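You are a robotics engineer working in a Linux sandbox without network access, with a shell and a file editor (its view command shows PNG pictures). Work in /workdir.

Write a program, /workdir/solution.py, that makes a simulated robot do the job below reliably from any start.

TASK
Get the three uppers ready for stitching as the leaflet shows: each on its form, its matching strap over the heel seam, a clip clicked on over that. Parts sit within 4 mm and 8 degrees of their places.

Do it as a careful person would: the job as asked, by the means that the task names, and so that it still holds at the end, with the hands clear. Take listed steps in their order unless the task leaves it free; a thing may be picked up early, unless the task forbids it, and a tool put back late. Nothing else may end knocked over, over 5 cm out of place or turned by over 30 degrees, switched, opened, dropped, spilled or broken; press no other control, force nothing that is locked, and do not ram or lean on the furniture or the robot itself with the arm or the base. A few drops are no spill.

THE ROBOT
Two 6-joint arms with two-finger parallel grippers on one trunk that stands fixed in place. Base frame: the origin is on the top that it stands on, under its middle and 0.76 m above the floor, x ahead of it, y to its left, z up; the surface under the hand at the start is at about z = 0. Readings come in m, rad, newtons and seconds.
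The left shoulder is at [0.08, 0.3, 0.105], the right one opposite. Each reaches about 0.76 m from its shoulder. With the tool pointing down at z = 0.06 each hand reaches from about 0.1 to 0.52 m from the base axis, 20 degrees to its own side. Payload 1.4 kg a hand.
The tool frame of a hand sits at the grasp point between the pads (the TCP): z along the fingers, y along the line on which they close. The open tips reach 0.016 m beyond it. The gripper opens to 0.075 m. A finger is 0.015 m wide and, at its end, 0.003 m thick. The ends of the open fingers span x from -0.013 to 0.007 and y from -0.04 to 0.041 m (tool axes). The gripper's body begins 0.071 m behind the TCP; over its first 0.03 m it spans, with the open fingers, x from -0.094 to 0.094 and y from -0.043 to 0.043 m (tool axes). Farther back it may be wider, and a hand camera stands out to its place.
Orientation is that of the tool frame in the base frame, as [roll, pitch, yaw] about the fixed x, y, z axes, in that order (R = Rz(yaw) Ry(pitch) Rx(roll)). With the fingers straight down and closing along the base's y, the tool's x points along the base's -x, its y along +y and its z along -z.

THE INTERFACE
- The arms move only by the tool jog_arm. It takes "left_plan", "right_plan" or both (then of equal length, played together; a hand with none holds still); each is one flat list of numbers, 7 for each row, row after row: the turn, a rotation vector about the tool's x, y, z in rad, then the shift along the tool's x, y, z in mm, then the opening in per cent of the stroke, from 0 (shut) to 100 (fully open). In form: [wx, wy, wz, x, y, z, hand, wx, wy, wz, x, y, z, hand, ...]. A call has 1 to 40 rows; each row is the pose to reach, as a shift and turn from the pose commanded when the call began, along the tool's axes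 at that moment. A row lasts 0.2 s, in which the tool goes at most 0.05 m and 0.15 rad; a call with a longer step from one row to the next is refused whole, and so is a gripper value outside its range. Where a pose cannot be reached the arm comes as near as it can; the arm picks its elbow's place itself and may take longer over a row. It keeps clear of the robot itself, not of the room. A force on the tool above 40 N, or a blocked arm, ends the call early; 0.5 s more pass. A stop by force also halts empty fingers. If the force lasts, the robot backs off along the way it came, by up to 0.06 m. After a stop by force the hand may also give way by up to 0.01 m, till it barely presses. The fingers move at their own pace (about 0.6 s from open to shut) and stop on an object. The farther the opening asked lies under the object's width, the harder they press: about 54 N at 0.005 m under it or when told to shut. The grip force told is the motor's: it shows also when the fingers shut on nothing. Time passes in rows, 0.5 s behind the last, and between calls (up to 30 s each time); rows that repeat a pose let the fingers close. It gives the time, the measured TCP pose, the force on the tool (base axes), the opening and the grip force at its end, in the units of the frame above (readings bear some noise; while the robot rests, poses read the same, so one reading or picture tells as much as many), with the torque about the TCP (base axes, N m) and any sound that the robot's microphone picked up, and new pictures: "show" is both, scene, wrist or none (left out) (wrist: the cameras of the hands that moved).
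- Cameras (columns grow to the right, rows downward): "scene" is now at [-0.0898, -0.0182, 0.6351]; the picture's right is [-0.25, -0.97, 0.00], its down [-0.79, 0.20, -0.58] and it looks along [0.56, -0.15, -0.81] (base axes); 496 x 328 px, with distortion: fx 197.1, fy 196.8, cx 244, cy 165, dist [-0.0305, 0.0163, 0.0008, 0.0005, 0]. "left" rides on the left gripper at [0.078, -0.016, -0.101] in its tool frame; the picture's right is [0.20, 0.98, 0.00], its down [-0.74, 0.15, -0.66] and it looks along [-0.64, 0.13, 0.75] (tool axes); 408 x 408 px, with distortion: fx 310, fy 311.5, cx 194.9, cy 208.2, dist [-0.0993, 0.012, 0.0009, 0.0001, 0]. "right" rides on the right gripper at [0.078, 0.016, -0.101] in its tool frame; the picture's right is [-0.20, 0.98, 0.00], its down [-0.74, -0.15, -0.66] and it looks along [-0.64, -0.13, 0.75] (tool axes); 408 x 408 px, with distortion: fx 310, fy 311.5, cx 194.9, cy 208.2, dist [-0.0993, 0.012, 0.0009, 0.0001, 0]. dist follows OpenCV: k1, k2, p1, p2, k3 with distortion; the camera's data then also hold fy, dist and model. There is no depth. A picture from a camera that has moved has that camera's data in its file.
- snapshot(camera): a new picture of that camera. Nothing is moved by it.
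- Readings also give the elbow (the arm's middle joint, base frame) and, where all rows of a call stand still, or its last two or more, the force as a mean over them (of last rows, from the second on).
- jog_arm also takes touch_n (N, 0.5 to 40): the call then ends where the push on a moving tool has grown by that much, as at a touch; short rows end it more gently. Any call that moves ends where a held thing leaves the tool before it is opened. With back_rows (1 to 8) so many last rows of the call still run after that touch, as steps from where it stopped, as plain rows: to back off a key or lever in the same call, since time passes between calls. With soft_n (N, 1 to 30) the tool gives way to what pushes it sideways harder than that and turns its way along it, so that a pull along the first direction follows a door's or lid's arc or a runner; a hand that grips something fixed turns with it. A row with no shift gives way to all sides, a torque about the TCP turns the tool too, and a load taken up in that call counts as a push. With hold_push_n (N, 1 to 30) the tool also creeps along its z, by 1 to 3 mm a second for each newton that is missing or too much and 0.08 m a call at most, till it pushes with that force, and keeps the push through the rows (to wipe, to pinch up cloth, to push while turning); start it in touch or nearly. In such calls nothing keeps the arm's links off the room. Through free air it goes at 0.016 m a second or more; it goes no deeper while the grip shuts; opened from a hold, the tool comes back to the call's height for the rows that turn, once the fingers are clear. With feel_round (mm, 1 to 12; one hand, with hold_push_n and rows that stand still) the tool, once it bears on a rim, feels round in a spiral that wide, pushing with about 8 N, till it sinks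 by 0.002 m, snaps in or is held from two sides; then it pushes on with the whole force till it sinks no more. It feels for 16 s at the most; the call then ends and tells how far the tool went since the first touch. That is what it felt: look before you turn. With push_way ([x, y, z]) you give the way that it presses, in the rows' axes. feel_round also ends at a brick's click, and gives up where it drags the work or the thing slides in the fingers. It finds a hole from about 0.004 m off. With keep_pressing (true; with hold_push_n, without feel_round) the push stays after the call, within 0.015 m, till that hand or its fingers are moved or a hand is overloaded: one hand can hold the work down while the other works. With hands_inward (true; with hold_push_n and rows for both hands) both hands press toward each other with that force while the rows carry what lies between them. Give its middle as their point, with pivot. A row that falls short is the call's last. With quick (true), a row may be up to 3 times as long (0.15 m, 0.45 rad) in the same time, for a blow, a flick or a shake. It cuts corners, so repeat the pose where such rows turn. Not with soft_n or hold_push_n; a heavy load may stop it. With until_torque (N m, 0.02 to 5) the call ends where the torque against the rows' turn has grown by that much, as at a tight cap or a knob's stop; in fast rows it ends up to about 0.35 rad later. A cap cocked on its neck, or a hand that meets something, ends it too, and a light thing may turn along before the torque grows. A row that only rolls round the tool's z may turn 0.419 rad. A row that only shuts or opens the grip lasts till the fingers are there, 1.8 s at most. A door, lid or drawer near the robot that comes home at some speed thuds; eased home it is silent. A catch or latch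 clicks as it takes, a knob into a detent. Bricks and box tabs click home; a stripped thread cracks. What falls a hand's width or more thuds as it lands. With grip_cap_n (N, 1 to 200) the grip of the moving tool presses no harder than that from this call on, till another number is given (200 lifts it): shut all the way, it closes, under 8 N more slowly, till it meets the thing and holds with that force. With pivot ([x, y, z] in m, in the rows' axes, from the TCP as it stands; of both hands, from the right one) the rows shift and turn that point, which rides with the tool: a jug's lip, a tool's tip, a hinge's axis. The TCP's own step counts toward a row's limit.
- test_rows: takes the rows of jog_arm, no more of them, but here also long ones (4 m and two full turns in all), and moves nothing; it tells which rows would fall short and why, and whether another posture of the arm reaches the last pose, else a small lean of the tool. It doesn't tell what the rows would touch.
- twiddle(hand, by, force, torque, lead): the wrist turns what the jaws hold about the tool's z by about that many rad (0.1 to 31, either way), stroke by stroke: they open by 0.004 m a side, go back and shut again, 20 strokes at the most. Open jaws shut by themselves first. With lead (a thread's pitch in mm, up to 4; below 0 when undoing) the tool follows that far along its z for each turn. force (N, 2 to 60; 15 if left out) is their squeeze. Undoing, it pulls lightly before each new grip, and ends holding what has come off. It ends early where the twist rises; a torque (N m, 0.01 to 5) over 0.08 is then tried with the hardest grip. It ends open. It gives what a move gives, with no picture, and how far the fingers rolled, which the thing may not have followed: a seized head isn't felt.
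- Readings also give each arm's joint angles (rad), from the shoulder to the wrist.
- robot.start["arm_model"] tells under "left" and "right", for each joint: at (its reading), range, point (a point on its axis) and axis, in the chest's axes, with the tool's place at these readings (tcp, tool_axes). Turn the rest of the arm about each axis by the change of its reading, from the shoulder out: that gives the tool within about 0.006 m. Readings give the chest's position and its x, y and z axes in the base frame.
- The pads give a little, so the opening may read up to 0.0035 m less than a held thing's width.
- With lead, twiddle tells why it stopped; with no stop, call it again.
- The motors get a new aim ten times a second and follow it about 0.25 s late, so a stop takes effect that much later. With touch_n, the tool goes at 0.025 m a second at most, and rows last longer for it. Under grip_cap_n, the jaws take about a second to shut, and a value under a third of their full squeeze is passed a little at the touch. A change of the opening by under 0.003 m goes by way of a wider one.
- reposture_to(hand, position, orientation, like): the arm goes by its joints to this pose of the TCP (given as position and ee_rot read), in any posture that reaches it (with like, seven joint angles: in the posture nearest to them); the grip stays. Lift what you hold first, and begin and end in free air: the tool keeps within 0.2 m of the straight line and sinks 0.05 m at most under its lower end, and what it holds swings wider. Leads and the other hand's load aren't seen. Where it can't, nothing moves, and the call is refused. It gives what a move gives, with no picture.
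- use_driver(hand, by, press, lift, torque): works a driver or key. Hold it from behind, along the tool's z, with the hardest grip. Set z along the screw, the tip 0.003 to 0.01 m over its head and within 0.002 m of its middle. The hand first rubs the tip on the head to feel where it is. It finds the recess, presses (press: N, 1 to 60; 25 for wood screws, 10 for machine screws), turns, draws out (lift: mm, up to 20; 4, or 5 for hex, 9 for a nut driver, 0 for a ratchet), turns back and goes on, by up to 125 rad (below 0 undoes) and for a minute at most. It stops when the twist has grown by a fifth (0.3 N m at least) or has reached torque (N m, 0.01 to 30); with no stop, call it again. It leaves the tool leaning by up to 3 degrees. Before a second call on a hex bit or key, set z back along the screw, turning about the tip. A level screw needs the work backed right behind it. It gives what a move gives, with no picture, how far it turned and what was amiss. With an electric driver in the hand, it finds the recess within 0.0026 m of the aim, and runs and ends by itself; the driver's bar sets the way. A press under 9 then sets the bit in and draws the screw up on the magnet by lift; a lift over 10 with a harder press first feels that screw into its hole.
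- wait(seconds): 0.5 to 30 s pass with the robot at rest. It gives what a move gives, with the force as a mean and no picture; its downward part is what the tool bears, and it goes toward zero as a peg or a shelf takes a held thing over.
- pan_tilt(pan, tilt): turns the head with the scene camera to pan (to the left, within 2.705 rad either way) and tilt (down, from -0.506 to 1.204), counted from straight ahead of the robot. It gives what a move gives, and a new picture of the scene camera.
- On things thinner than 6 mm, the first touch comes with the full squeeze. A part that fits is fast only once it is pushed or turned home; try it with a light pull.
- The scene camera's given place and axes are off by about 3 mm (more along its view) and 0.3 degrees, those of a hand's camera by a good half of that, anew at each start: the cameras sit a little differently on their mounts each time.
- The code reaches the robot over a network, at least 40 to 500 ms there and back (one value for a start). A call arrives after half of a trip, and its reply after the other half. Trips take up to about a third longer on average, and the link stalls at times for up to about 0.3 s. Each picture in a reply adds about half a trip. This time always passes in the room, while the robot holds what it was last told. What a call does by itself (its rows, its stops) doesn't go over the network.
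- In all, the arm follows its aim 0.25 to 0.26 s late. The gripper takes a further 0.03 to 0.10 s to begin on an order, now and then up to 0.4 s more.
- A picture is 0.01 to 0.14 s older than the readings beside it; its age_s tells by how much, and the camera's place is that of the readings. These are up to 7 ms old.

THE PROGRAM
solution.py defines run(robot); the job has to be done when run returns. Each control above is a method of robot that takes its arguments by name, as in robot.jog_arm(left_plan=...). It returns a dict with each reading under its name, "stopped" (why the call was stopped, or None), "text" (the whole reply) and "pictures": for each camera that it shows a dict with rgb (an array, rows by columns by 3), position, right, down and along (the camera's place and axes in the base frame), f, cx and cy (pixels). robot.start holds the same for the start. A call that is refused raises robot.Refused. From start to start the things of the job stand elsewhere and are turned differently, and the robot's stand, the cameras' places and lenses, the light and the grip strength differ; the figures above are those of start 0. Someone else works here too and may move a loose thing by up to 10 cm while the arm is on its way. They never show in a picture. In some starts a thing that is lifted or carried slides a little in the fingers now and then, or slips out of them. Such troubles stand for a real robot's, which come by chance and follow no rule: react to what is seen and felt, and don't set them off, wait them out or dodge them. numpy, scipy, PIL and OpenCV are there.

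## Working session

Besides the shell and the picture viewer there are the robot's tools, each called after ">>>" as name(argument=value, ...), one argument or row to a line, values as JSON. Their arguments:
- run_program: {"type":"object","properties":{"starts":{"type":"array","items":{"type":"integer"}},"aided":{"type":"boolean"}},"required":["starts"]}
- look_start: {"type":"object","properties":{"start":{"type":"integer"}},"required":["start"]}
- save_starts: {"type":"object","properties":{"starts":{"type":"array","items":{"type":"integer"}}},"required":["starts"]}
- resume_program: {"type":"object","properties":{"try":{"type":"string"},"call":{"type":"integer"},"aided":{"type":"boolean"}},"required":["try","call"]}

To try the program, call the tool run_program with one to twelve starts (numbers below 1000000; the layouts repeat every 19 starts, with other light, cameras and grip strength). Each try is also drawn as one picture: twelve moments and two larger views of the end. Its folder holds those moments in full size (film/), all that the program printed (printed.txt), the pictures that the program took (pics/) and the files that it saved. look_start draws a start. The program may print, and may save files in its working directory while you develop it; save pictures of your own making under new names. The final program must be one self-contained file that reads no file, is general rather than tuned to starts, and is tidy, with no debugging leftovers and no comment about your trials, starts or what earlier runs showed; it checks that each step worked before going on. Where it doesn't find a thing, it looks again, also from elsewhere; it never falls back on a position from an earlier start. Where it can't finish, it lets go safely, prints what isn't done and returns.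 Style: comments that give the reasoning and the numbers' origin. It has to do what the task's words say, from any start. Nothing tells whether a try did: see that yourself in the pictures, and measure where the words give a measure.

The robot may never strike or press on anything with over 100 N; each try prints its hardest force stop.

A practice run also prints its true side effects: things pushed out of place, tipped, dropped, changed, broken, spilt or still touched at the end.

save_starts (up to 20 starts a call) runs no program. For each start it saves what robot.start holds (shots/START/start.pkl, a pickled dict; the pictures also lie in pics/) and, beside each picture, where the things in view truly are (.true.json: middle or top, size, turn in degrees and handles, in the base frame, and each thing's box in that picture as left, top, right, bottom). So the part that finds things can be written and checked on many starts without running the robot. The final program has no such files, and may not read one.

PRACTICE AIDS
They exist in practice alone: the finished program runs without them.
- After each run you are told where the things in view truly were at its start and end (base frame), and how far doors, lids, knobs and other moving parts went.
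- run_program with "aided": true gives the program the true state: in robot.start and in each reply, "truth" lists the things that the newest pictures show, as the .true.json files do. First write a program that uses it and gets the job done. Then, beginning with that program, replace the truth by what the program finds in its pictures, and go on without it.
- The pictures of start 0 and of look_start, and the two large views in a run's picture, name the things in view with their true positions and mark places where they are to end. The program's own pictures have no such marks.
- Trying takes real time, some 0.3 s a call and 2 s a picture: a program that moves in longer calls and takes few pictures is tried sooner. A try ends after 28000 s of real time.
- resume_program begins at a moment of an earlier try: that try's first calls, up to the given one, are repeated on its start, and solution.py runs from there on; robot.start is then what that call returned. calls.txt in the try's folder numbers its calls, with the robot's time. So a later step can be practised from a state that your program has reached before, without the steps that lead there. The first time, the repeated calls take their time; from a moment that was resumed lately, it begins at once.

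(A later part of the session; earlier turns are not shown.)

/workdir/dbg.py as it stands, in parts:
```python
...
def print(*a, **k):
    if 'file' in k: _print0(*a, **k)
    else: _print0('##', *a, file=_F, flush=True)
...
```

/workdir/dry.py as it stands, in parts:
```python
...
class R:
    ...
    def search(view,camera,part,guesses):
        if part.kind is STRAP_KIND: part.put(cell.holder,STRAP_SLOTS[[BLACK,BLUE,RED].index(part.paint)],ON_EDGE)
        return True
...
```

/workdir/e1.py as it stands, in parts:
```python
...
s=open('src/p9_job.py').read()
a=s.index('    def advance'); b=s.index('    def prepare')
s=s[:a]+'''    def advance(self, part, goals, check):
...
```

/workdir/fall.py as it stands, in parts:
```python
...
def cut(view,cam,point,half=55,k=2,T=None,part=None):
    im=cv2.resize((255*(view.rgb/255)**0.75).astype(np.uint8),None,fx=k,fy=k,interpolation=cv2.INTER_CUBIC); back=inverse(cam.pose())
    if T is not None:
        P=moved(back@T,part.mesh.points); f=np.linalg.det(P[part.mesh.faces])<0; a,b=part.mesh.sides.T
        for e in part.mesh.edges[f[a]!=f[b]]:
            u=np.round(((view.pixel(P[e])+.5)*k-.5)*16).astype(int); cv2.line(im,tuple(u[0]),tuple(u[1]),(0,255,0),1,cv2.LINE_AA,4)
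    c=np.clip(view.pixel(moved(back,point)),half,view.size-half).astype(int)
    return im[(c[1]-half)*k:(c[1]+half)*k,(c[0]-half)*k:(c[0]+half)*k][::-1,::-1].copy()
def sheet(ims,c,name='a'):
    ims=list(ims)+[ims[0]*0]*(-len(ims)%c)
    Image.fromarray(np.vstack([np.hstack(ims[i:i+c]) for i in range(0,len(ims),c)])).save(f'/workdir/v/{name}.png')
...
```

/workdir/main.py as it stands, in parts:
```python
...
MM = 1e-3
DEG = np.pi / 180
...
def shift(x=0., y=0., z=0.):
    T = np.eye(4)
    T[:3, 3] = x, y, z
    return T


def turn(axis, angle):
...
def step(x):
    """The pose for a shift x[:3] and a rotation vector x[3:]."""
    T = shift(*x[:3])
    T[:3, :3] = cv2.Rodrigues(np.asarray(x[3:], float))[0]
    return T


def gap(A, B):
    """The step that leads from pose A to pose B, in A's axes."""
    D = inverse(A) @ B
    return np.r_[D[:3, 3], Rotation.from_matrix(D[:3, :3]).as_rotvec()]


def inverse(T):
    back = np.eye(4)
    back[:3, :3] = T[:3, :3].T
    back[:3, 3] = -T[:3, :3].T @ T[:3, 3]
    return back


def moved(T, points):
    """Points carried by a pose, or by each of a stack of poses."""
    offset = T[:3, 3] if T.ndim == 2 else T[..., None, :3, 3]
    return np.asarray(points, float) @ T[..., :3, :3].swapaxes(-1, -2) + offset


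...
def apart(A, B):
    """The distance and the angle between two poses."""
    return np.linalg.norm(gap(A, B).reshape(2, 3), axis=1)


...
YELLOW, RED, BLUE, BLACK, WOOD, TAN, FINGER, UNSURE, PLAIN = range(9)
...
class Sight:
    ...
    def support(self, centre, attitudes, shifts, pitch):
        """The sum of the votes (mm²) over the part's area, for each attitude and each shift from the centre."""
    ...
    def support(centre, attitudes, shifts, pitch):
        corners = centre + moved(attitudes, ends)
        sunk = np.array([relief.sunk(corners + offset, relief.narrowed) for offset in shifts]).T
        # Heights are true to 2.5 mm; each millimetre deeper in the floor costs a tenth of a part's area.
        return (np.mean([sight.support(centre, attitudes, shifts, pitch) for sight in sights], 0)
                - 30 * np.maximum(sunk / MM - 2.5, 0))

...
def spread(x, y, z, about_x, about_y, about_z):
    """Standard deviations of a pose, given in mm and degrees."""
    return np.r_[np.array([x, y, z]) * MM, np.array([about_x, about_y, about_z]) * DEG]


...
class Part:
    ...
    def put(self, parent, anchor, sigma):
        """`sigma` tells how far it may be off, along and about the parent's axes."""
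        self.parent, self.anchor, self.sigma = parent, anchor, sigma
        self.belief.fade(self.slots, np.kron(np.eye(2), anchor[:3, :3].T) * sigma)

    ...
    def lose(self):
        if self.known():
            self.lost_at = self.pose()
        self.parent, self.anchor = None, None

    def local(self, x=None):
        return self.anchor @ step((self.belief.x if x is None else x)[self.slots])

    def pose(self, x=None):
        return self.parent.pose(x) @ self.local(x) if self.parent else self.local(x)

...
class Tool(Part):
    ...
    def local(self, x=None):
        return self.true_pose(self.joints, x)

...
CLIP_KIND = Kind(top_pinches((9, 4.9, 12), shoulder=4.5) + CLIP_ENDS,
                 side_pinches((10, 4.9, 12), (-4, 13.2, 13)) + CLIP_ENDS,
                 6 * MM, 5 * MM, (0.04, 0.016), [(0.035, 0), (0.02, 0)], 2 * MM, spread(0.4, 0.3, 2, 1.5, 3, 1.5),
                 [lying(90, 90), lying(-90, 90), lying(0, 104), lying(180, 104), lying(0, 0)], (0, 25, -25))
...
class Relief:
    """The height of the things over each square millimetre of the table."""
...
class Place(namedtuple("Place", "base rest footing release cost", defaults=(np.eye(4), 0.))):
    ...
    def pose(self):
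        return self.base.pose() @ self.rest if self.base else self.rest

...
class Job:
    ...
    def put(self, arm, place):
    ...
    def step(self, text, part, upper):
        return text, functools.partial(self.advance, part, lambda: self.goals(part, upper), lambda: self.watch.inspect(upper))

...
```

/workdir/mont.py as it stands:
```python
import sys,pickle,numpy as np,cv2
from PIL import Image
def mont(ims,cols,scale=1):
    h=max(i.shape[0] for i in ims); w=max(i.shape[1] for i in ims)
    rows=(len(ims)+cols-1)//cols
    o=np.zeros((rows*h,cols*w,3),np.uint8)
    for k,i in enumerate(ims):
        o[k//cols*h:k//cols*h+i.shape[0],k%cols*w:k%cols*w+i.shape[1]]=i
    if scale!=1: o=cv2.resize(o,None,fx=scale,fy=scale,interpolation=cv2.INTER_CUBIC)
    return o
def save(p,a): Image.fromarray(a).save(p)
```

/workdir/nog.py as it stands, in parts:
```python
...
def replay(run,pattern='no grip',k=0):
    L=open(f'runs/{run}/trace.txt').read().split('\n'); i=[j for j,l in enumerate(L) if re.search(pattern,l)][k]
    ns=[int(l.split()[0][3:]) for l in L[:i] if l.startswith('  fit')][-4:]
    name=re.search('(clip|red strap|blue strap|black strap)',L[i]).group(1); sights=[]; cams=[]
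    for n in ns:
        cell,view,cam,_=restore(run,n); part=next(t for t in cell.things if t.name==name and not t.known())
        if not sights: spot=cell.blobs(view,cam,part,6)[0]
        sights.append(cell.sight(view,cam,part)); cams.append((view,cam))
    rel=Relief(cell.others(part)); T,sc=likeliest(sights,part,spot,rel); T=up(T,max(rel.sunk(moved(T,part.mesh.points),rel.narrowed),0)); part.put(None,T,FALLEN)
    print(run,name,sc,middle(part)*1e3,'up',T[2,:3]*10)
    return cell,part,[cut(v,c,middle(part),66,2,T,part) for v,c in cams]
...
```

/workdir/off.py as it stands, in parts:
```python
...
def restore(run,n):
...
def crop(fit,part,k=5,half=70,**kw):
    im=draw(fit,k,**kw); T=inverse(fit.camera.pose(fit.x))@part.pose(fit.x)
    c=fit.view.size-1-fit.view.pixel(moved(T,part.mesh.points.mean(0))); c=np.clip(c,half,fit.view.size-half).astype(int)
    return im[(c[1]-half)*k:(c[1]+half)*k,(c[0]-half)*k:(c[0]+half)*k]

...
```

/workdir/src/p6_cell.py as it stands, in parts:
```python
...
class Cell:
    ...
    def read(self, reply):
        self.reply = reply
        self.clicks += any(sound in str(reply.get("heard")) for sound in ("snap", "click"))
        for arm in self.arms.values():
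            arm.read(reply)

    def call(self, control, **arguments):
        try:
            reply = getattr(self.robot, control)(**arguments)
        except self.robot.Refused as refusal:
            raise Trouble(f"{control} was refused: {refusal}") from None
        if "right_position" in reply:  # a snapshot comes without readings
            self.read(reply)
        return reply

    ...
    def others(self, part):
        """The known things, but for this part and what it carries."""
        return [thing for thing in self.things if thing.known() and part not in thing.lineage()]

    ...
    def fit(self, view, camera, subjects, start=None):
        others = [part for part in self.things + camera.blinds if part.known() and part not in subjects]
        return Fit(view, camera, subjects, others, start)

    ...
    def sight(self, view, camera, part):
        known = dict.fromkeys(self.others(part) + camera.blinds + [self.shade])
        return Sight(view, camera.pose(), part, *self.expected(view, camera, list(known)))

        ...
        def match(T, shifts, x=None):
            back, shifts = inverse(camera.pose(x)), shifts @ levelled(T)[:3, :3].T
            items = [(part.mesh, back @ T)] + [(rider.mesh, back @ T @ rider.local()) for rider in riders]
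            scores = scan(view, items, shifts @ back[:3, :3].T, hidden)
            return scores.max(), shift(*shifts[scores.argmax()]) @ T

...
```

View /workdir/v/a.png

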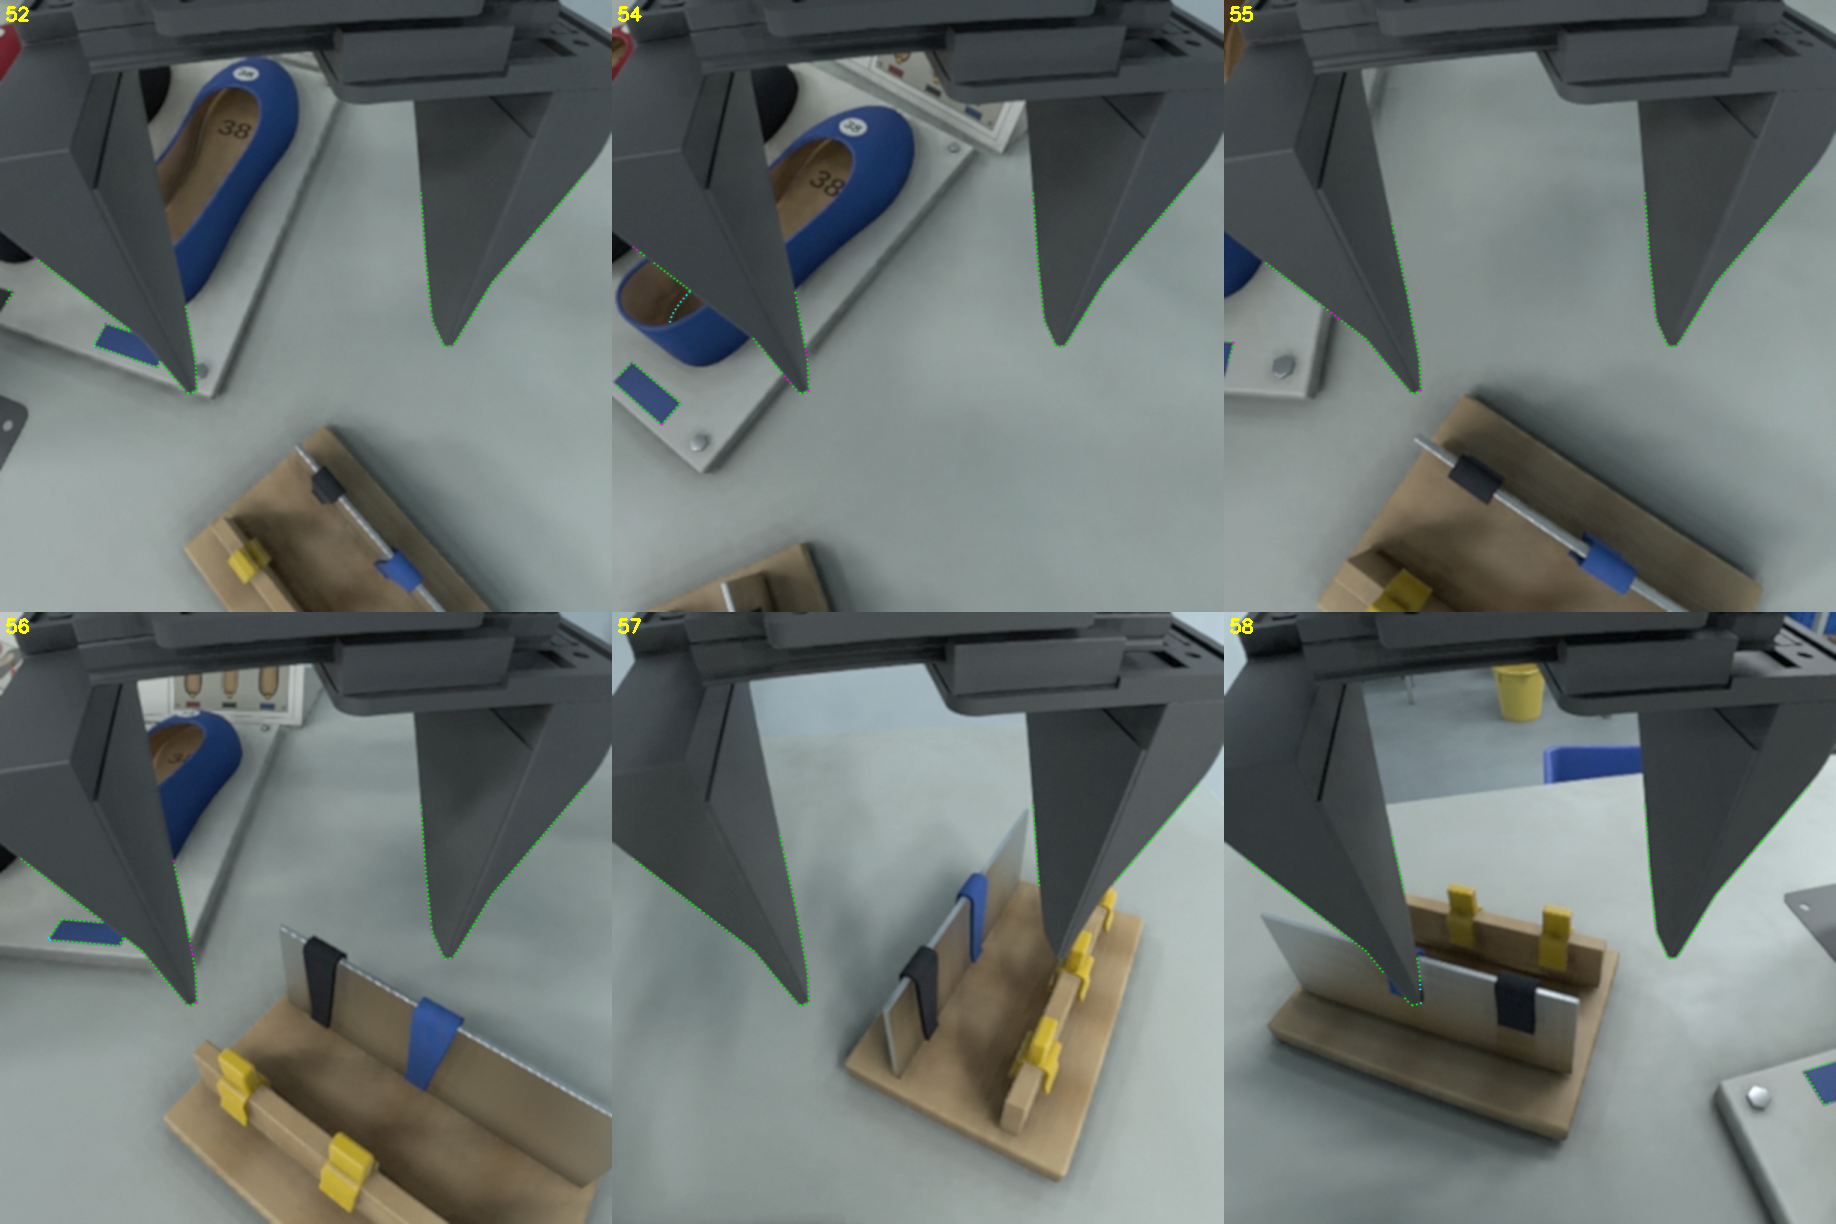

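```bash
cd /workdir && cat > t.py <<'E'
from off import *
from fall import cut,sheet
import re
run='024_start49'
L=open(f'runs/{run}/trace.txt').read().split('\n'); ims=[]
for i,l in enumerate(L):
    if l.startswith('## take black strap') and 'from None' in l:
        want=np.array(l.split('[')[1].strip(' ]').split(),float); W=step(want/U)
        ns=[int(l.split()[0][3:]) for l in L[:i] if l.startswith('  fit')][-4:]; sights=[]; cams=[]
        for n in ns:
            cell,view,cam,_=restore(run,n); part=cell.straps[BLACK]; part.lose()
            sights.append(cell.sight(view,cam,part)); cams.append((view,cam))
        c=moved(W,part.mesh.middle); rel=Relief(cell.others(part))
        print(ns,c*1e3,[round(float(s.support(c,(W@shift(*inverse(W)[:3,3]))[None],np.zeros((1,3)),MM)[0,0])) for s in sights],'low',round(moved(W,part.mesh.points)[:,2].min()*1e3))
        if len(ims)<16: ims+=[cut(v,cm,c,66,2,W,part) for v,cm in cams]
sheet(ims,4)
E
python3 t.py; for n in 53 55; do echo == $n; grep -n "^## " runs/024_start$n/trace.txt | grep -B4 -A3 Trouble | cut -c1-170; done
```

```text
[185, 186, 187, 188] [116.  238.2  53.2] [299, 198, 192, 223] low 34
[195, 196, 197, 198] [121.  253.1  48.5] [234, 238, 245, 274] low 29
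[208, 209, 210, 211] [68.2 50.3 22. ] [477, 471, 480, 481] low 4
[349, 350, 351, 352] [124.2 257.5  53.1] [196, 336, 267, 290] low 34
[359, 360, 361, 362] [129.8 267.4  44.3] [291, 294, 282, 284] low 23
[371, 372, 373, 374] [129.3 267.2  44.1] [246, 326, 398, 374] low 24
[381, 382, 383, 384] [122.  254.1  49.7] [216, 270, 239, 307] low 30
== 53
404:## hold clip [-3.5  0.2  2.8 -0.1  0.8  0.7]
405:## put clip on black upper [ 226.  -230.1   70.2    0.1    0.1   90. ] tilt 0
409:## hold clip [-3.7  0.4  5.4 -0.7  8.  -1.3]
415:## hold clip [-3.4  0.5  5.  -0.6  8.3 -1.1]
448:## Trouble: the clip did not go home.
449:## put clip on black upper [ 225.9 -229.5   70.2   -0.     0.1   90. ] tilt 0
452:## hold clip [-3.3  0.5  4.9 -0.8  8.1 -1. ]
455:## hold clip [-3.1  0.5  4.8 -0.6  9.  -1.2]
489:## Trouble: the clip did not go home.
490:## put clip on black upper [ 225.6 -229.7   70.2   -0.1    0.1   90. ] tilt 0
493:## hold clip [-3.1  0.5  4.7 -0.7  8.  -0.9]
500:## hold clip [-3.1  0.5  4.9 -0.6  8.8 -1.3]
533:## Trouble: the clip did not go home.
534:## put clip on None [ 112.7 -110.1   16.7    0.     0.    30. ] tilt 0
558:## let go clip off [ 0.7  0.1  2.9  0.1 -0.1  0.2]
571:## take clip right A10 from None [ 115.  -108.5   16.7    0.     0.    30. ]
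== 55
472:## put clip on blue upper [ 176.8 -338.    71.1    0.1    0.2  -90.2] tilt 0
475:## hold clip [-0.2 -0.1  1.  -0.2 -1.1 -0.3]
482:## hold clip [-0.3 -0.2  1.1 -0.1 -1.1  0.3]
496:## let go clip off [ 0.8  0.1 -0.1  0.3 -0.3  0. ]
511:## Trouble: the blue strap is not where it was.
514:## inspect red upper [0.1 0.2 0.  0.  0.  0.1] red strap [ 0.8  0.9  0.8 -1.3 -1.5  1.6] clip [0.2 0.4 1.5 0.4 0.5 1.3]
518:## inspect black upper [ 0.3  1.4  0.   0.   0.  -0.2] black strap [ 2.3  0.5 -0.4 -1.1 -0.1  0.5] clip [   0.4    0.4    1.2    0.6   -0.1 -179.7]
522:## inspect blue upper [-0.3 -0.7  0.   0.   0.  -0.6] clip [ 0.1 -0.9  3.4  2.1 -0.1  0.5]
```

View /workdir/v/a.png

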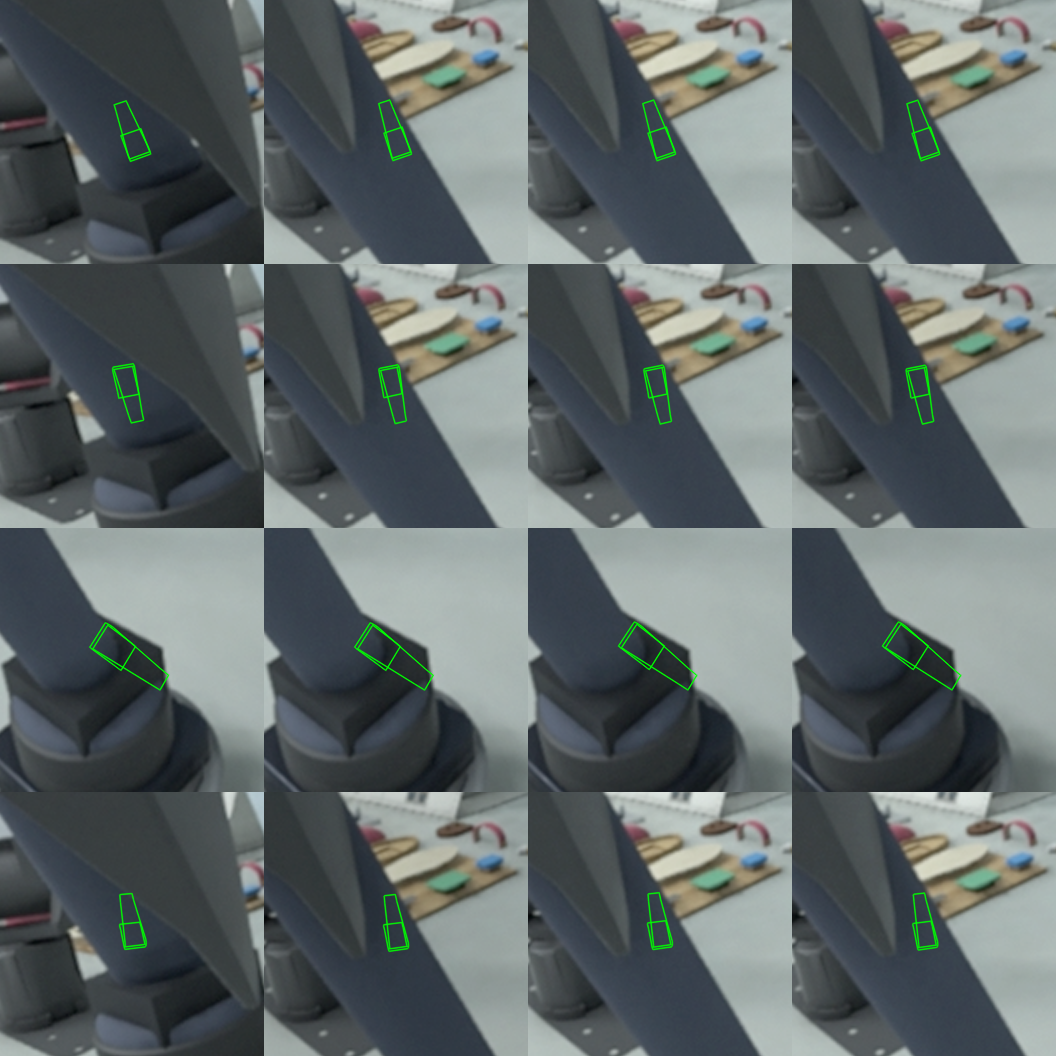

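```bash
cd /workdir && sed -n 497,522p runs/024_start55/trace.txt | grep -v "^c" | cut -c1-150; sed -n 565,600p runs/023_start41/trace.txt | grep -v "^c" | cut -c1-150;  sed -n 415,448p runs/024_start53/trace.txt | cut -c1-120
```

```text
  fit86 c418 blue upper:187/188 blue strap:1/1 clip:49/52 board:67/139 fingers:142/150 cam [ 0.4 -0.2  0.2 -0.1 -0.   0.1]
  fit87 c418 blue upper:188/189 clip:49/52 board:69/138 fingers:142/150 cam [ 0.4 -0.1  0.3 -0.1  0.   0.1]
  fit88 c418 blue upper:188/188 clip:49/52 fingers:142/150 cam [-0.  -0.   0.1 -0.  -0.   0. ]
  fit89 c420 blue strap:1/1 board:56/124 fingers:142/150 cam [ 0.3  0.  -0.  -0.1  0.1  0.1]
  fit90 c420 board:61/128 fingers:141/150 cam [ 0.1  0.  -0.1 -0.   0.2  0.1]
  fit91 c420 fingers:141/149 cam [-0. -0. -0.  0.  0.  0.]
  fit92 c422 blue strap:4/4 board:66/67 fingers:117/117 cam [ 0.2 -0.   0.2 -0.   0.1  0. ]
  fit93 c422 board:65/66 fingers:118/118 cam [ 0.2 -0.   0.2 -0.   0.1  0.1]
  search94 c422 blue strap False 0s 10/20 6/26
## Trouble: the blue strap is not where it was.
  fit95 c424 red upper:232/235 red strap:12/14 clip:37/49 board:80/81 fingers:164/166 cam [-0.3  0.2 -0.1  0.  -0.1  0.1]
## inspect red upper [0.1 0.2 0.  0.  0.  0.1] red strap [ 0.8  0.9  0.8 -1.3 -1.5  1.6] clip [0.2 0.4 1.5 0.4 0.5 1.3]
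  fit96 c426 black upper:249/254 black strap:12/13 clip:48/51 board:98/104 fingers:65/126 cam [ 0.3  0.1  0.1  0.  -0.  -0.2]
  fit97 c426 black upper:248/253 black strap:10/11 clip:45/49 board:100/108 cam [ 0.5  0.1  0.2  0.  -0.  -0.2]
## inspect black upper [ 0.3  1.4  0.   0.   0.  -0.2] black strap [ 2.3  0.5 -0.4 -1.1 -0.1  0.5] clip [   0.4    0.4    1.2    0.6   -0.1 -179.7]
  fit98 c428 blue upper:186/188 clip:49/52 board:49/121 fingers:143/150 cam [ 0.3 -0.2  0.2  0.   0.   0. ]
  fit99 c428 blue upper:186/188 clip:49/52 fingers:143/151 cam [ 0. -0.  0.  0.  0. -0.]
## inspect blue upper [-0.3 -0.7  0.   0.   0.  -0.6] clip [ 0.1 -0.9  3.4  2.1 -0.1  0.5]
## let go clip off [ 0.3  0.6 -0.8  0.1  0.1 -0. ]
  fit103 c473 blue upper:182/184 blue strap:1/1 clip:50/53 board:56/128 fingers:155/158 cam [ 0.2 -0.2 -0.3 -0.1  0.1  0.1]
  fit104 c473 blue upper:182/183 clip:50/53 board:56/128 fingers:155/158 cam [ 0.2 -0.2 -0.3 -0.1  0.1  0.1]
  fit105 c473 blue upper:181/183 clip:50/53 fingers:154/157 cam [ 0.  -0.   0.1  0.  -0.   0. ]
  fit106 c475 blue strap:0/1 board:61/128 fingers:155/158 cam [ 0.4 -0.1 -0.  -0.1  0.1  0.1]
  fit107 c475 board:60/129 fingers:155/158 cam [ 0.4 -0.1  0.  -0.1  0.1  0.1]
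  fit108 c475 fingers:154/157 cam [ 0. -0.  0.  0. -0. -0.]
  fit109 c477 blue strap:3/3 board:88/88 fingers:119/122 cam [ 0.5  0.   0.2 -0.1  0.   0.2]
  fit110 c477 board:88/88 fingers:119/122 cam [ 0.4 -0.   0.2 -0.2  0.   0.2]
  search111 c477 blue strap False 0s 4/23 5/25
## Trouble: the blue strap is not where it was.
  fit112 c479 red upper:230/234 red strap:12/13 clip:46/49 board:94/94 fingers:166/167 cam [ 0.2  0.2 -1.2 -0.2 -0.1 -0.3]
## inspect red upper [-0.7  0.3  0.   0.   0.   0.1] red strap [ 1.2  1.3  0.5 -2.3 -0.6  0.9] clip [  0.    0.7   1.4   1.6   0.1 179.7]
  fit113 c481 black upper:174/175 black strap:5/8 clip:52/53 board:164/174 fingers:111/117 cam [-0.  -0.1 -0.1 -0.   0.2  0.1]
  fit114 c481 black upper:175/176 clip:52/53 board:175/185 fingers:111/116 cam [-0.1 -0.  -0.1  0.   0.2  0.1]
  fit115 c483 black strap:7/9 board:173/189 fingers:107/111 cam [-0.2  0.2  0.2  0.1  0.   0. ]
## inspect black upper [-0.6  1.2  0.   0.   0.  -0. ] black strap [-13.6  -0.2  -0.9   1.9  -0.6  -0.3] clip [  0.2  -0.2   2.2  -0.8  -3.  179.3]
  fit116 c485 blue upper:182/186 clip:50/53 board:58/125 fingers:155/157 cam [ 0.4 -0.2  0.1 -0.   0.1  0.1]
  fit117 c485 blue upper:181/186 clip:50/53 fingers:155/157 cam [ 0.  -0.   0.1  0.   0.   0. ]
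## inspect blue upper [ 1.2  0.9  0.   0.   0.  -0.2] clip [ 0.3  0.1  2.3  2.   0.1 -1.8]
## All three uppers are ready for stitching.
END board [ 295.4 -227.3   -0.2] -89.8 None
END holder [ 176.5 -524.2   -0.2] -92.5 None
END red upper [ 292.1 -113.3   12.1] -89.7 board
## hold clip [-3.4  0.5  5.  -0.6  8.3 -1.1]
c343 t630 r n1 [ 226.7 -229.   106.8] F [ 0.1 -0.2 -0.1] w4.9
c344 t631 r n1 [ 227.9 -229.3  106.5] F [-1.4  0.1 -1.2] w4.9
c345 t633 r n1 [ 227.3 -230.1  104.9] F [1.7 0.7 0.7] w4.9
c346 t634 r n1 [ 226.7 -229.8  102.8] F [ 0.3  0.  -0.5] w4.9
c347 t635 r n1 [ 226.6 -229.2  100.3] F [0.6 0.5 0.3] w4.9
c348 t636 r n1 [ 226.7 -229.9   98.7] F [ 1.5 -0.2  1.5] w4.9
c349 t637 r n1 [ 226.9 -229.4   96.8] F [ 0.3 -0.1  1. ] w4.9
c350 t638 r n1 [ 227.  -229.5   95.2] F [ 0.   0.  -0.3] w4.9
c351 t639 r n1 [ 227.4 -229.6   92.8] F [ 0.2 -0.5  0. ] w4.9
c352 t640 r n1 [ 226.7 -229.1   90.8] F [ 1.  -0.5  1. ] w4.9
c353 t642 r n1 [ 227.1 -229.5   90.2] F [-0.2  0.4  2.9] w4.9
c354 t643 r n1 [ 226.9 -229.    90.1] F [-0.8  0.   5.5] w4.9
c355 t644 r n1 [ 226.7 -229.1   90. ] F [ 0.6 -0.9  6.8] w4.9
c356 t645 r n1 [ 226.7 -229.    89.9] F [-0.9 -1.7  7.8] w4.9
c357 t646 r n1 [ 227.2 -229.6   89.8] F [-2.3 -0.6  9.7] w4.9
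c358 t647 r n1 [ 226.9 -229.1   89.6] F [-2.5 -2.1 12.2] w4.9
c359 t649 r n1 [ 226.9 -229.1   89.6] F [-2.1 -0.9 14.1] w4.9
c360 t650 r n1 [ 226.7 -229.4   88.9] F [-3.2 -1.4 16. ] w4.9
c361 t651 r n1 [ 226.7 -229.5   88.7] F [-0.9 -0.6 16.1] w4.9
c362 t652 r n1 [ 226.8 -229.6   88.5] F [-3.1 -1.1 18.2] w4.9
c363 t653 r n1 [ 227.3 -229.1   90.3] F [1.3 0.3 2.5] w4.9
c364 t654 r n1 [ 227.  -228.9   90.6] F [ 1.   0.1 -0.4] w4.9
c365 t655 r n1 [ 226.6 -229.7   95.7] F [-0.9 -0.1  0.1] w4.9
c366 t657 r n1 [ 226.8 -229.5   98. ] F [-0.1  0.2  0.1] w4.9
c367 t658 r n1 [ 227.9 -229.1  102.7] F [-0.4  0.1 -0.6] w4.9
c368 t659 r n1 [ 226.4 -229.7  105. ] F [-0.2  0.3 -0.5] w4.9
c369 t660 r n1 [ 228.6 -229.5  109.4] F [-1.8  0.  -0.9] w4.9
c370 t661 r n1 [ 226.4 -229.7  110.4] F [-0.1  0.7 -0.4] w4.9
c371 t662 r n1 [ 228.2 -228.9  115.1] F [-0.1 -0.7 -0.7] w4.9
c372 t664 r n1 [ 227.4 -228.8  117.3] F [-0.1 -0.2  0.6] w4.9
  fit79 c373 black upper:254/254 black strap:34/35 board:87/89 cam [-0.1 -0.  -0.1  0.   0.   0.1]
c374 t666 r n3 [ 226.4 -229.3  124.4] F [ 0.  -0.1 -0.4] w4.9
## Trouble: the clip did not go home.
```

```bash
cd /workdir && sed -n 400,415p runs/024_start53/trace.txt | grep fit | cut -c1-150; cat > t.py <<'E'
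from off import *
import sys
ims=[]
for run,n,name in [('024_start53',77,'held'),('024_start53',78,'held'),('024_start53',79,'held'),('024_start55',86,'blue strap'),('024_start55',92,'blue strap'),('023_start41',113,'black strap')]:
    cell,view,cam,subs=restore(run,n); f=cell.fit(view,cam,subs)
    part=cell.arms['right'].held if name=='held' else next(t for t in cell.things if t.name==name)
    ims.append(crop(f,part,4,60))
Image.fromarray(np.vstack([np.hstack(ims[:3]),np.hstack(ims[3:])])).save('v/a.png')
E
python3 t.py
```

```text
  fit76 c334 clip:31/50 board:0/0 cam [ 0.  0.  0.  0. -0.  0.]
  fit77 c337 clip:40/55 black upper:259/259 black strap:36/36 board:106/106 cam [-0.  -0.6 -0.3 -0.1 -0.1  0.1]
  fit78 c342 clip:42/56 black upper:252/252 black strap:41/41 board:98/98 cam [ 0.1  0.   0.  -0.1  0.  -0. ]
```

View /workdir/v/a.png

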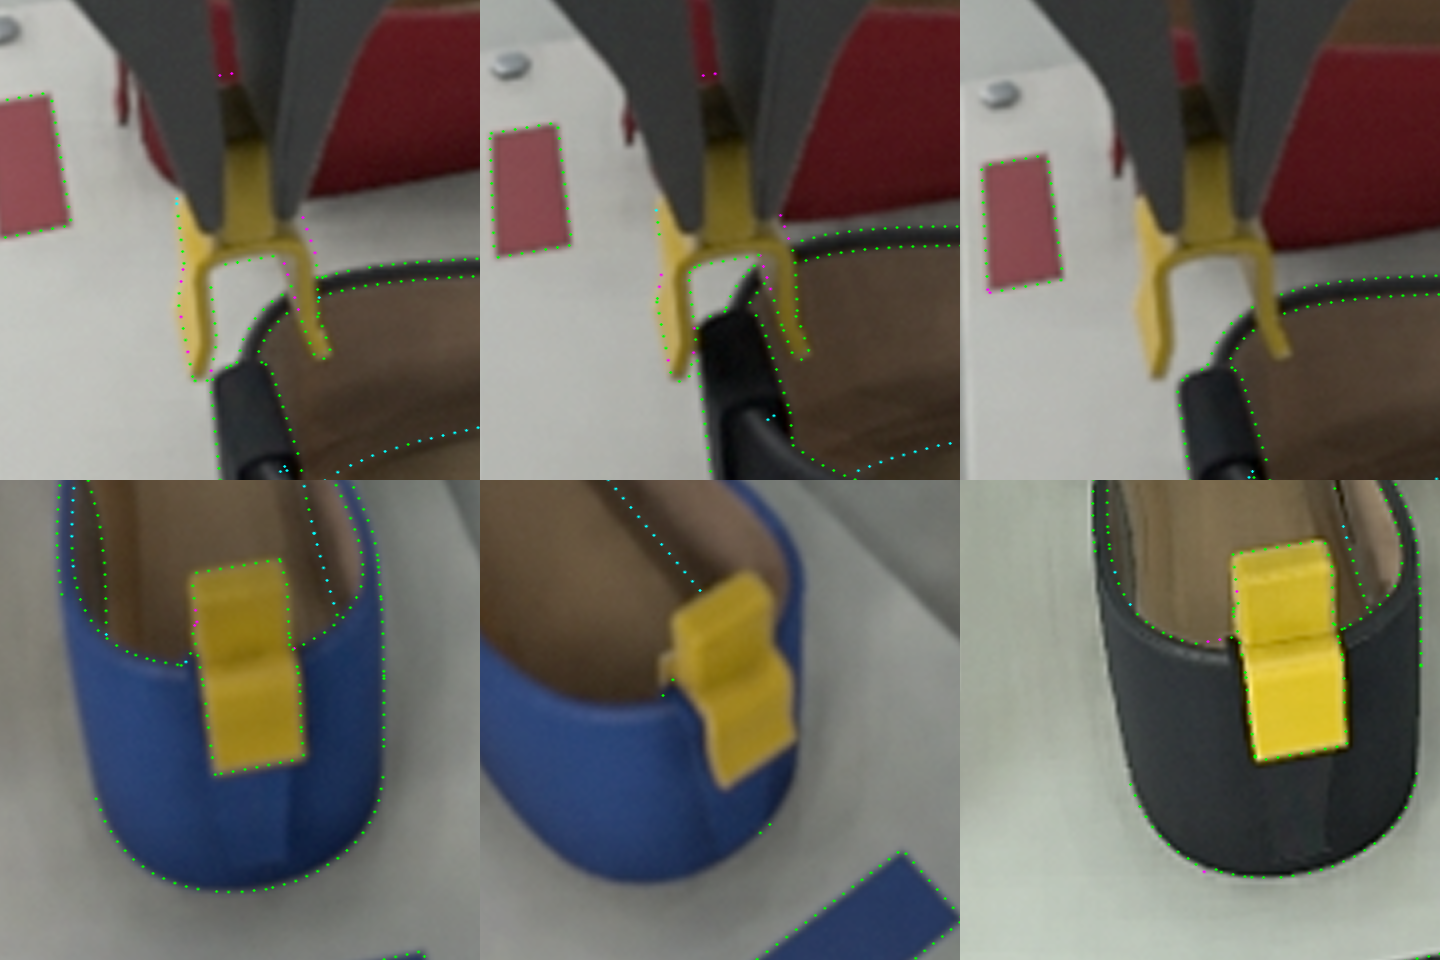

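```bash
cd /workdir && sed -n 378,409p runs/024_start53/trace.txt | cut -c1-190; cat > t.py <<'E'
from off import *
import sys
ims=[]
for run,n in [('024_start53',74),('024_start53',75),('024_start53',76)]:
    cell,view,cam,subs=restore(run,n); f=cell.fit(view,cam,subs)
    part=cell.arms['right'].held or min(cell.clips,key=lambda c:apart(c.pose(),cell.arms['right'].tool.pose())[0])
    ims.append(crop(f,part,4,60))
Image.fromarray(np.hstack(ims[:3])).save('v/a.png')
cell,view,cam,subs=restore('024_start53',78); arm=cell.arms['right']; part=arm.held
g=next(g for g in CLIP_KIND.grips if apart(g.hold,inverse(part.local()))[1]<.03) if 0 else None
L0=part.local(); x0,P0=cell.belief.x.copy(),cell.belief.P.copy()
for dx in (-3,0,3,6):
  for tilt in (-16,-8,0,8):
    part.put(arm.tool,L0@shift(dx*MM)@turn(Y,tilt*DEG),spread(2,.3,2,1.5,4,1.5)); f=cell.fit(view,cam,[part])
    print(dx,tilt,f.matched[part],f.shown[part],gap(L0,part.local(f.x))*U)
E
python3 t.py
```

```text
c312 t572 r n1 [ 225.  -113.3   94.6] F [ 0.5 -0.5  0.6] w4.9
c313 t573 r n1 [ 225.3 -113.2   92.9] F [ 1.5  0.4 -0.1] w4.9
c314 t574 r n1 [ 225.2 -113.1   90.9] F [ 0.  -0.9  0.3] w4.9
c315 t575 r n1 [ 224.8 -112.7   89. ] F [ 0.3 -0.1  0.8] w4.9
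c316 t576 r n1 [ 225.2 -112.3   88.5] F [-0.5 -1.   0.4] w4.9 heard: snap
c317 t577 r n1 [ 225.  -112.6   88.7] F [ 0.8 -0.8  0. ] w4.9
## let go clip off [ 0.4 -0.3 -0.4 -0.1 -0.1 -0. ]
c318 t579 r n3 [ 224.9 -113.1   88. ] F [0.3 0.4 0.2] w18.9
c319 t581 r n5 [ 224.4 -113.7  114.5] F [ 1.2 -1.  -0.1] w18.9
c320 t588 r n30 [ 221.6 -104.6  120.8] F [0.2 0.9 0.8] w75.1
c321 t589 r n1 [ 220.5 -105.1  115.5] F [ 0.3 -0.1  0.7] w75.1
  fit73 c322 red upper:244/247 red strap:11/13 clip:51/52 board:94/106 fingers:115/138 cam [ 0.4  0.3  0.5 -0.2 -0.1 -0.1]
## inspect red upper [-0.6  1.4  0.   0.   0.   0.3] red strap [ 0.7  0.9 -0.4 -1.8  0.9 -0.2] clip [  0.3   0.7   1.6  -0.6   1.3 179.9]
## take clip right A10 from holder [ 105.6 -513.6   39.4    0.4   -1.   -78.6]
c323 t597 r n19 [ 104.  -512.4  101.6] F [ 0.2  0.2 -0.1] w18.9
  fit74 c324 holder:206/212 clip:42/52 clip:28/40 board:0/0 fingers:160/160 cam [-0.1  0.4 -0.3  0.1  0.1  0.1]
c325 t600 r n3 [ 104.1 -514.    77.3] F [ 0.3 -0.3  0.8] w18.9
  fit75 c326 holder:91/92 clip:41/62 clip:31/43 board:0/0 fingers:134/134 cam [ 0.1  0.2 -0.1  0.  -0.  -0. ]
c327 t603 r n1 [ 104.1 -514.1   72.7] F [1.3 0.9 0.4] w18.9
c328 t604 r n1 [ 104.8 -514.4   68.9] F [1.  0.  0.3] w18.9
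c329 t605 r n1 [ 104.9 -514.5   65.1] F [0.3 0.2 1.3] w18.9
c330 t606 r n1 [ 105.2 -513.8   60.8] F [-0.1  0.6 -1. ] w18.9
c331 t608 r n1 [ 105.  -513.7   60.5] F [0.3 0.  0.3] w18.9
c332 t609 r n3 [ 105.6 -516.4   63.9] F [-0.5 -0.7  1.2] w4.9
c333 t612 r n6 [ 104.7 -512.6   91. ] F [-0.2 -1.  -0.6] w4.9
  fit76 c334 clip:31/50 board:0/0 cam [ 0.  0.  0.  0. -0.  0.]
## hold clip [-3.5  0.2  2.8 -0.1  0.8  0.7]
## put clip on black upper [ 226.  -230.1   70.2    0.1    0.1   90. ] tilt 0
c335 t620 r n30 [ 227.4 -229.   143.5] F [0.7 0.2 1. ] w4.9
c336 t621 r n2 [ 226.7 -227.4  123. ] F [ 0.3  0.2 -0.6] w4.9
  fit77 c337 clip:40/55 black upper:259/259 black strap:36/36 board:106/106 cam [-0.  -0.6 -0.3 -0.1 -0.1  0.1]
## hold clip [-3.7  0.4  5.4 -0.7  8.  -1.3]
-3 -16 39 52 [-0.3  0.2  0.4 -0.  -0.5 -0.3]
-3 -8 41 54 [ 0.1  0.1 -0.   0.1 -0.4 -0. ]
-3 0 42 54 [ 0.5  0.1 -0.4  0.3  0.9 -0. ]
-3 8 44 55 [ 0.7  0.1 -0.5  0.2  1.5 -0.3]
0 -16 39 52 [ 0.5  0.1 -0.3  0.2 -0.8  0.2]
0 -8 41 56 [ 1.   0.1 -0.7  0.2  0.6  0. ]
0 0 42 52 [ 0.9  0.1 -0.6  0.   1.1 -0.2]
0 8 45 56 [ 1.3  0.  -1.1  0.2  1.8  0.1]
3 -16 42 53 [ 1.5  0.  -1.2  0.1  0.3  0. ]
3 -8 41 54 [ 1.8  0.  -1.5 -0.2  0.7  0.3]
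3 0 41 54 [ 1.7  0.  -1.4  0.1  1.3  0.2]
3 8 46 57 [ 1.9 -0.  -1.6  0.1  1.9  0.1]
6 -16 31 48 [ 3.4 -0.1 -2.2 -0.3 -4.5  0.1]
6 -8 39 53 [ 2.3 -0.  -1.8 -0.2  1.   0. ]
6 0 39 52 [ 2.  -0.  -1.7 -0.   1.7 -0. ]
6 8 39 54 [ 2.2 -0.  -1.8  0.   2.1  0.1]
```

View /workdir/v/a.png

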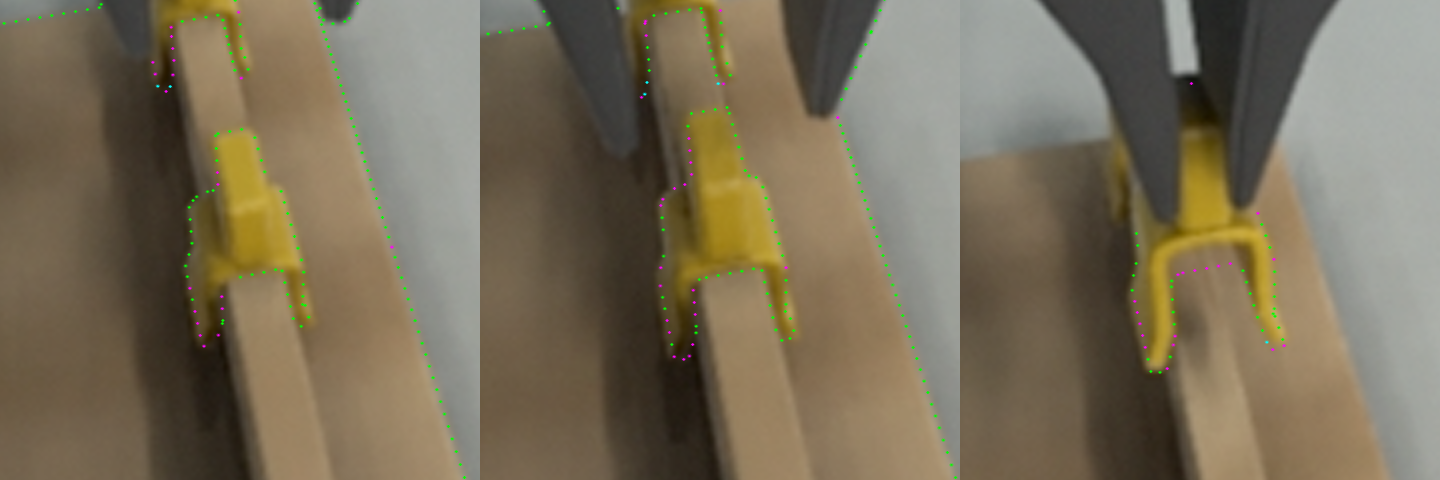

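```bash
cd /workdir && cat > t.py <<'E'
from off import *
from dry import gname
g=next(g for g in CLIP_KIND.grips if abs(np.arctan2(g.hold[0,2],-g.hold[2,2])/DEG-10)<.1 and g.hold[1,1]>.9)
for n in (76,77,78):
    cell,view,cam,subs=restore('024_start53',n); arm=cell.arms['right']; part=arm.held
    for off in ([0,0,0],[-1.7,0,1.4],[-3.5,0,2.8]):
        for sig in (CLIP_KIND.slip,spread(2,.3,2.5,1.5,3,1.5)):
            part.put(arm.tool,shift(*np.array(off)*MM)@inverse(g.hold),sig); f=cell.fit(view,cam,[part])
            print(n,off,sig[0]*1e3,f.matched[part],f.shown[part],gap(inverse(g.hold),part.local(f.x))*U)
E
python3 t.py; cat > t2.py <<'E'
import glob,re,numpy as np
np.set_printoptions(precision=1,suppress=True)
J=[];S={}
for f in sorted(glob.glob('runs/02[34]_*/trace.txt')):
    L=open(f).read().split('\n'); prev=None; what=None
    for i,l in enumerate(L):
        if l.startswith('## take'): what=l.split()[2 if 'clip' in l else 3]
        m=re.match(r'c\d+ t\d+ . n(\d+) \[(.*?)\].* w([\d.]+)',l)
        if m:
            p=np.array(m[2].split(),float); w=float(m[3])
            if what and m[1]=='3' and prev and w<prev[1]-5: J.append((np.linalg.norm(p-prev[0]),what,f[5:16],p-prev[0])); what=None
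            prev=p,w
        if l.startswith('## hold'):
            m=re.search(r'(clip|strap|upper):(\d+)/(\d+)',L[i-1])
            if m: S.setdefault(m[1],[]).append(int(m[2])/max(int(m[3]),1))
for k in('clip','strap','upper'):
    d=np.array([j[0] for j in J if j[1]==k]); print(k,len(d),np.percentile(d,[25,50,75,90,97,100]),'share',np.percentile(S[k],[0,2,5,10,25,50])*100)
print(*sorted([j for j in J if j[1]!='upper'],key=lambda j:-j[0])[:8],sep='\n')
E
python3 t2.py
```

```text
76 [0, 0, 0] 0.4 42 52 [-1.  0.  2. -0.  8.  2.]
76 [0, 0, 0] 2.0 38 48 [-1.  0.  3. -1.  9.  1.]
76 [-1.7, 0, 1.4] 0.4 41 50 [ 2. -0. -0. -1.  6.  2.]
76 [-1.7, 0, 1.4] 2.0 35 45 [-1.  0.  3. -0.  9.  1.]
76 [-3.5, 0, 2.8] 0.4 34 49 [ 4. -0. -2. -2.  4.  2.]
76 [-3.5, 0, 2.8] 2.0 40 51 [-0.  0.  2. -0.  8.  1.]
77 [0, 0, 0] 0.4 45 54 [-0.  0.  2. -1.  9. -1.]
77 [0, 0, 0] 2.0 41 56 [-2.  0.  3. -1.  8. -1.]
77 [-1.7, 0, 1.4] 0.4 38 53 [ 2. -0. -0. -1.  6. -0.]
77 [-1.7, 0, 1.4] 2.0 36 52 [-1.  0.  2. -1.  7. -1.]
77 [-3.5, 0, 2.8] 0.4 34 52 [ 4. -0. -3. -2.  4.  0.]
77 [-3.5, 0, 2.8] 2.0 42 55 [-0.  0.  1. -1.  9. -1.]
78 [0, 0, 0] 0.4 40 54 [-0.  0.  2. -0.  9. -1.]
78 [0, 0, 0] 2.0 37 52 [-1.  0.  3. -1.  9. -1.]
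78 [-1.7, 0, 1.4] 0.4 33 53 [ 2. -0. -0. -1.  6. -0.]
78 [-1.7, 0, 1.4] 2.0 39 55 [-1.  0.  2. -0.  9. -0.]
78 [-3.5, 0, 2.8] 0.4 27 50 [ 4. -0. -3. -2.  3.  0.]
78 [-3.5, 0, 2.8] 2.0 37 53 [-0.  0.  2. -1.  9. -1.]
clip 56 [0.3 0.5 0.8 1.3 2.6 4.4] share [62.  67.9 72.2 75.  80.9 86. ]
strap 71 [0.3 0.5 0.7 1.  1.3 2.5] share [73.6 83.3 85.7 89.4 93.4 96.5]
upper 60 [0.6 1.1 1.5 2.7 5.5 7.7] share [82.4 91.  94.  95.3 96.9 98.6]
(np.float64(4.382921400162181), 'clip', '024_start53', array([ 0.6, -2.7,  3.4]))
(np.float64(3.3511192160232044), 'clip', '023_start44', array([ 0.9, -0.9,  3.1]))
(np.float64(2.4515301344262386), 'strap', '023_start44', array([ 1.2, -0.4,  2.1]))
(np.float64(2.126029162546932), 'clip', '023_start40', array([ 0.6, -0.4,  2. ]))
(np.float64(1.8814887722226545), 'clip', '023_start39', array([0.1, 0.8, 1.7]))
(np.float64(1.4035668847618434), 'strap', '023_start47', array([ 0.9,  1. , -0.4]))
(np.float64(1.367479433117749), 'clip', '023_start40', array([0.3, 0.3, 1.3]))
(np.float64(1.3341664064126513), 'strap', '024_start52', array([-0.5,  0.3, -1.2]))
```

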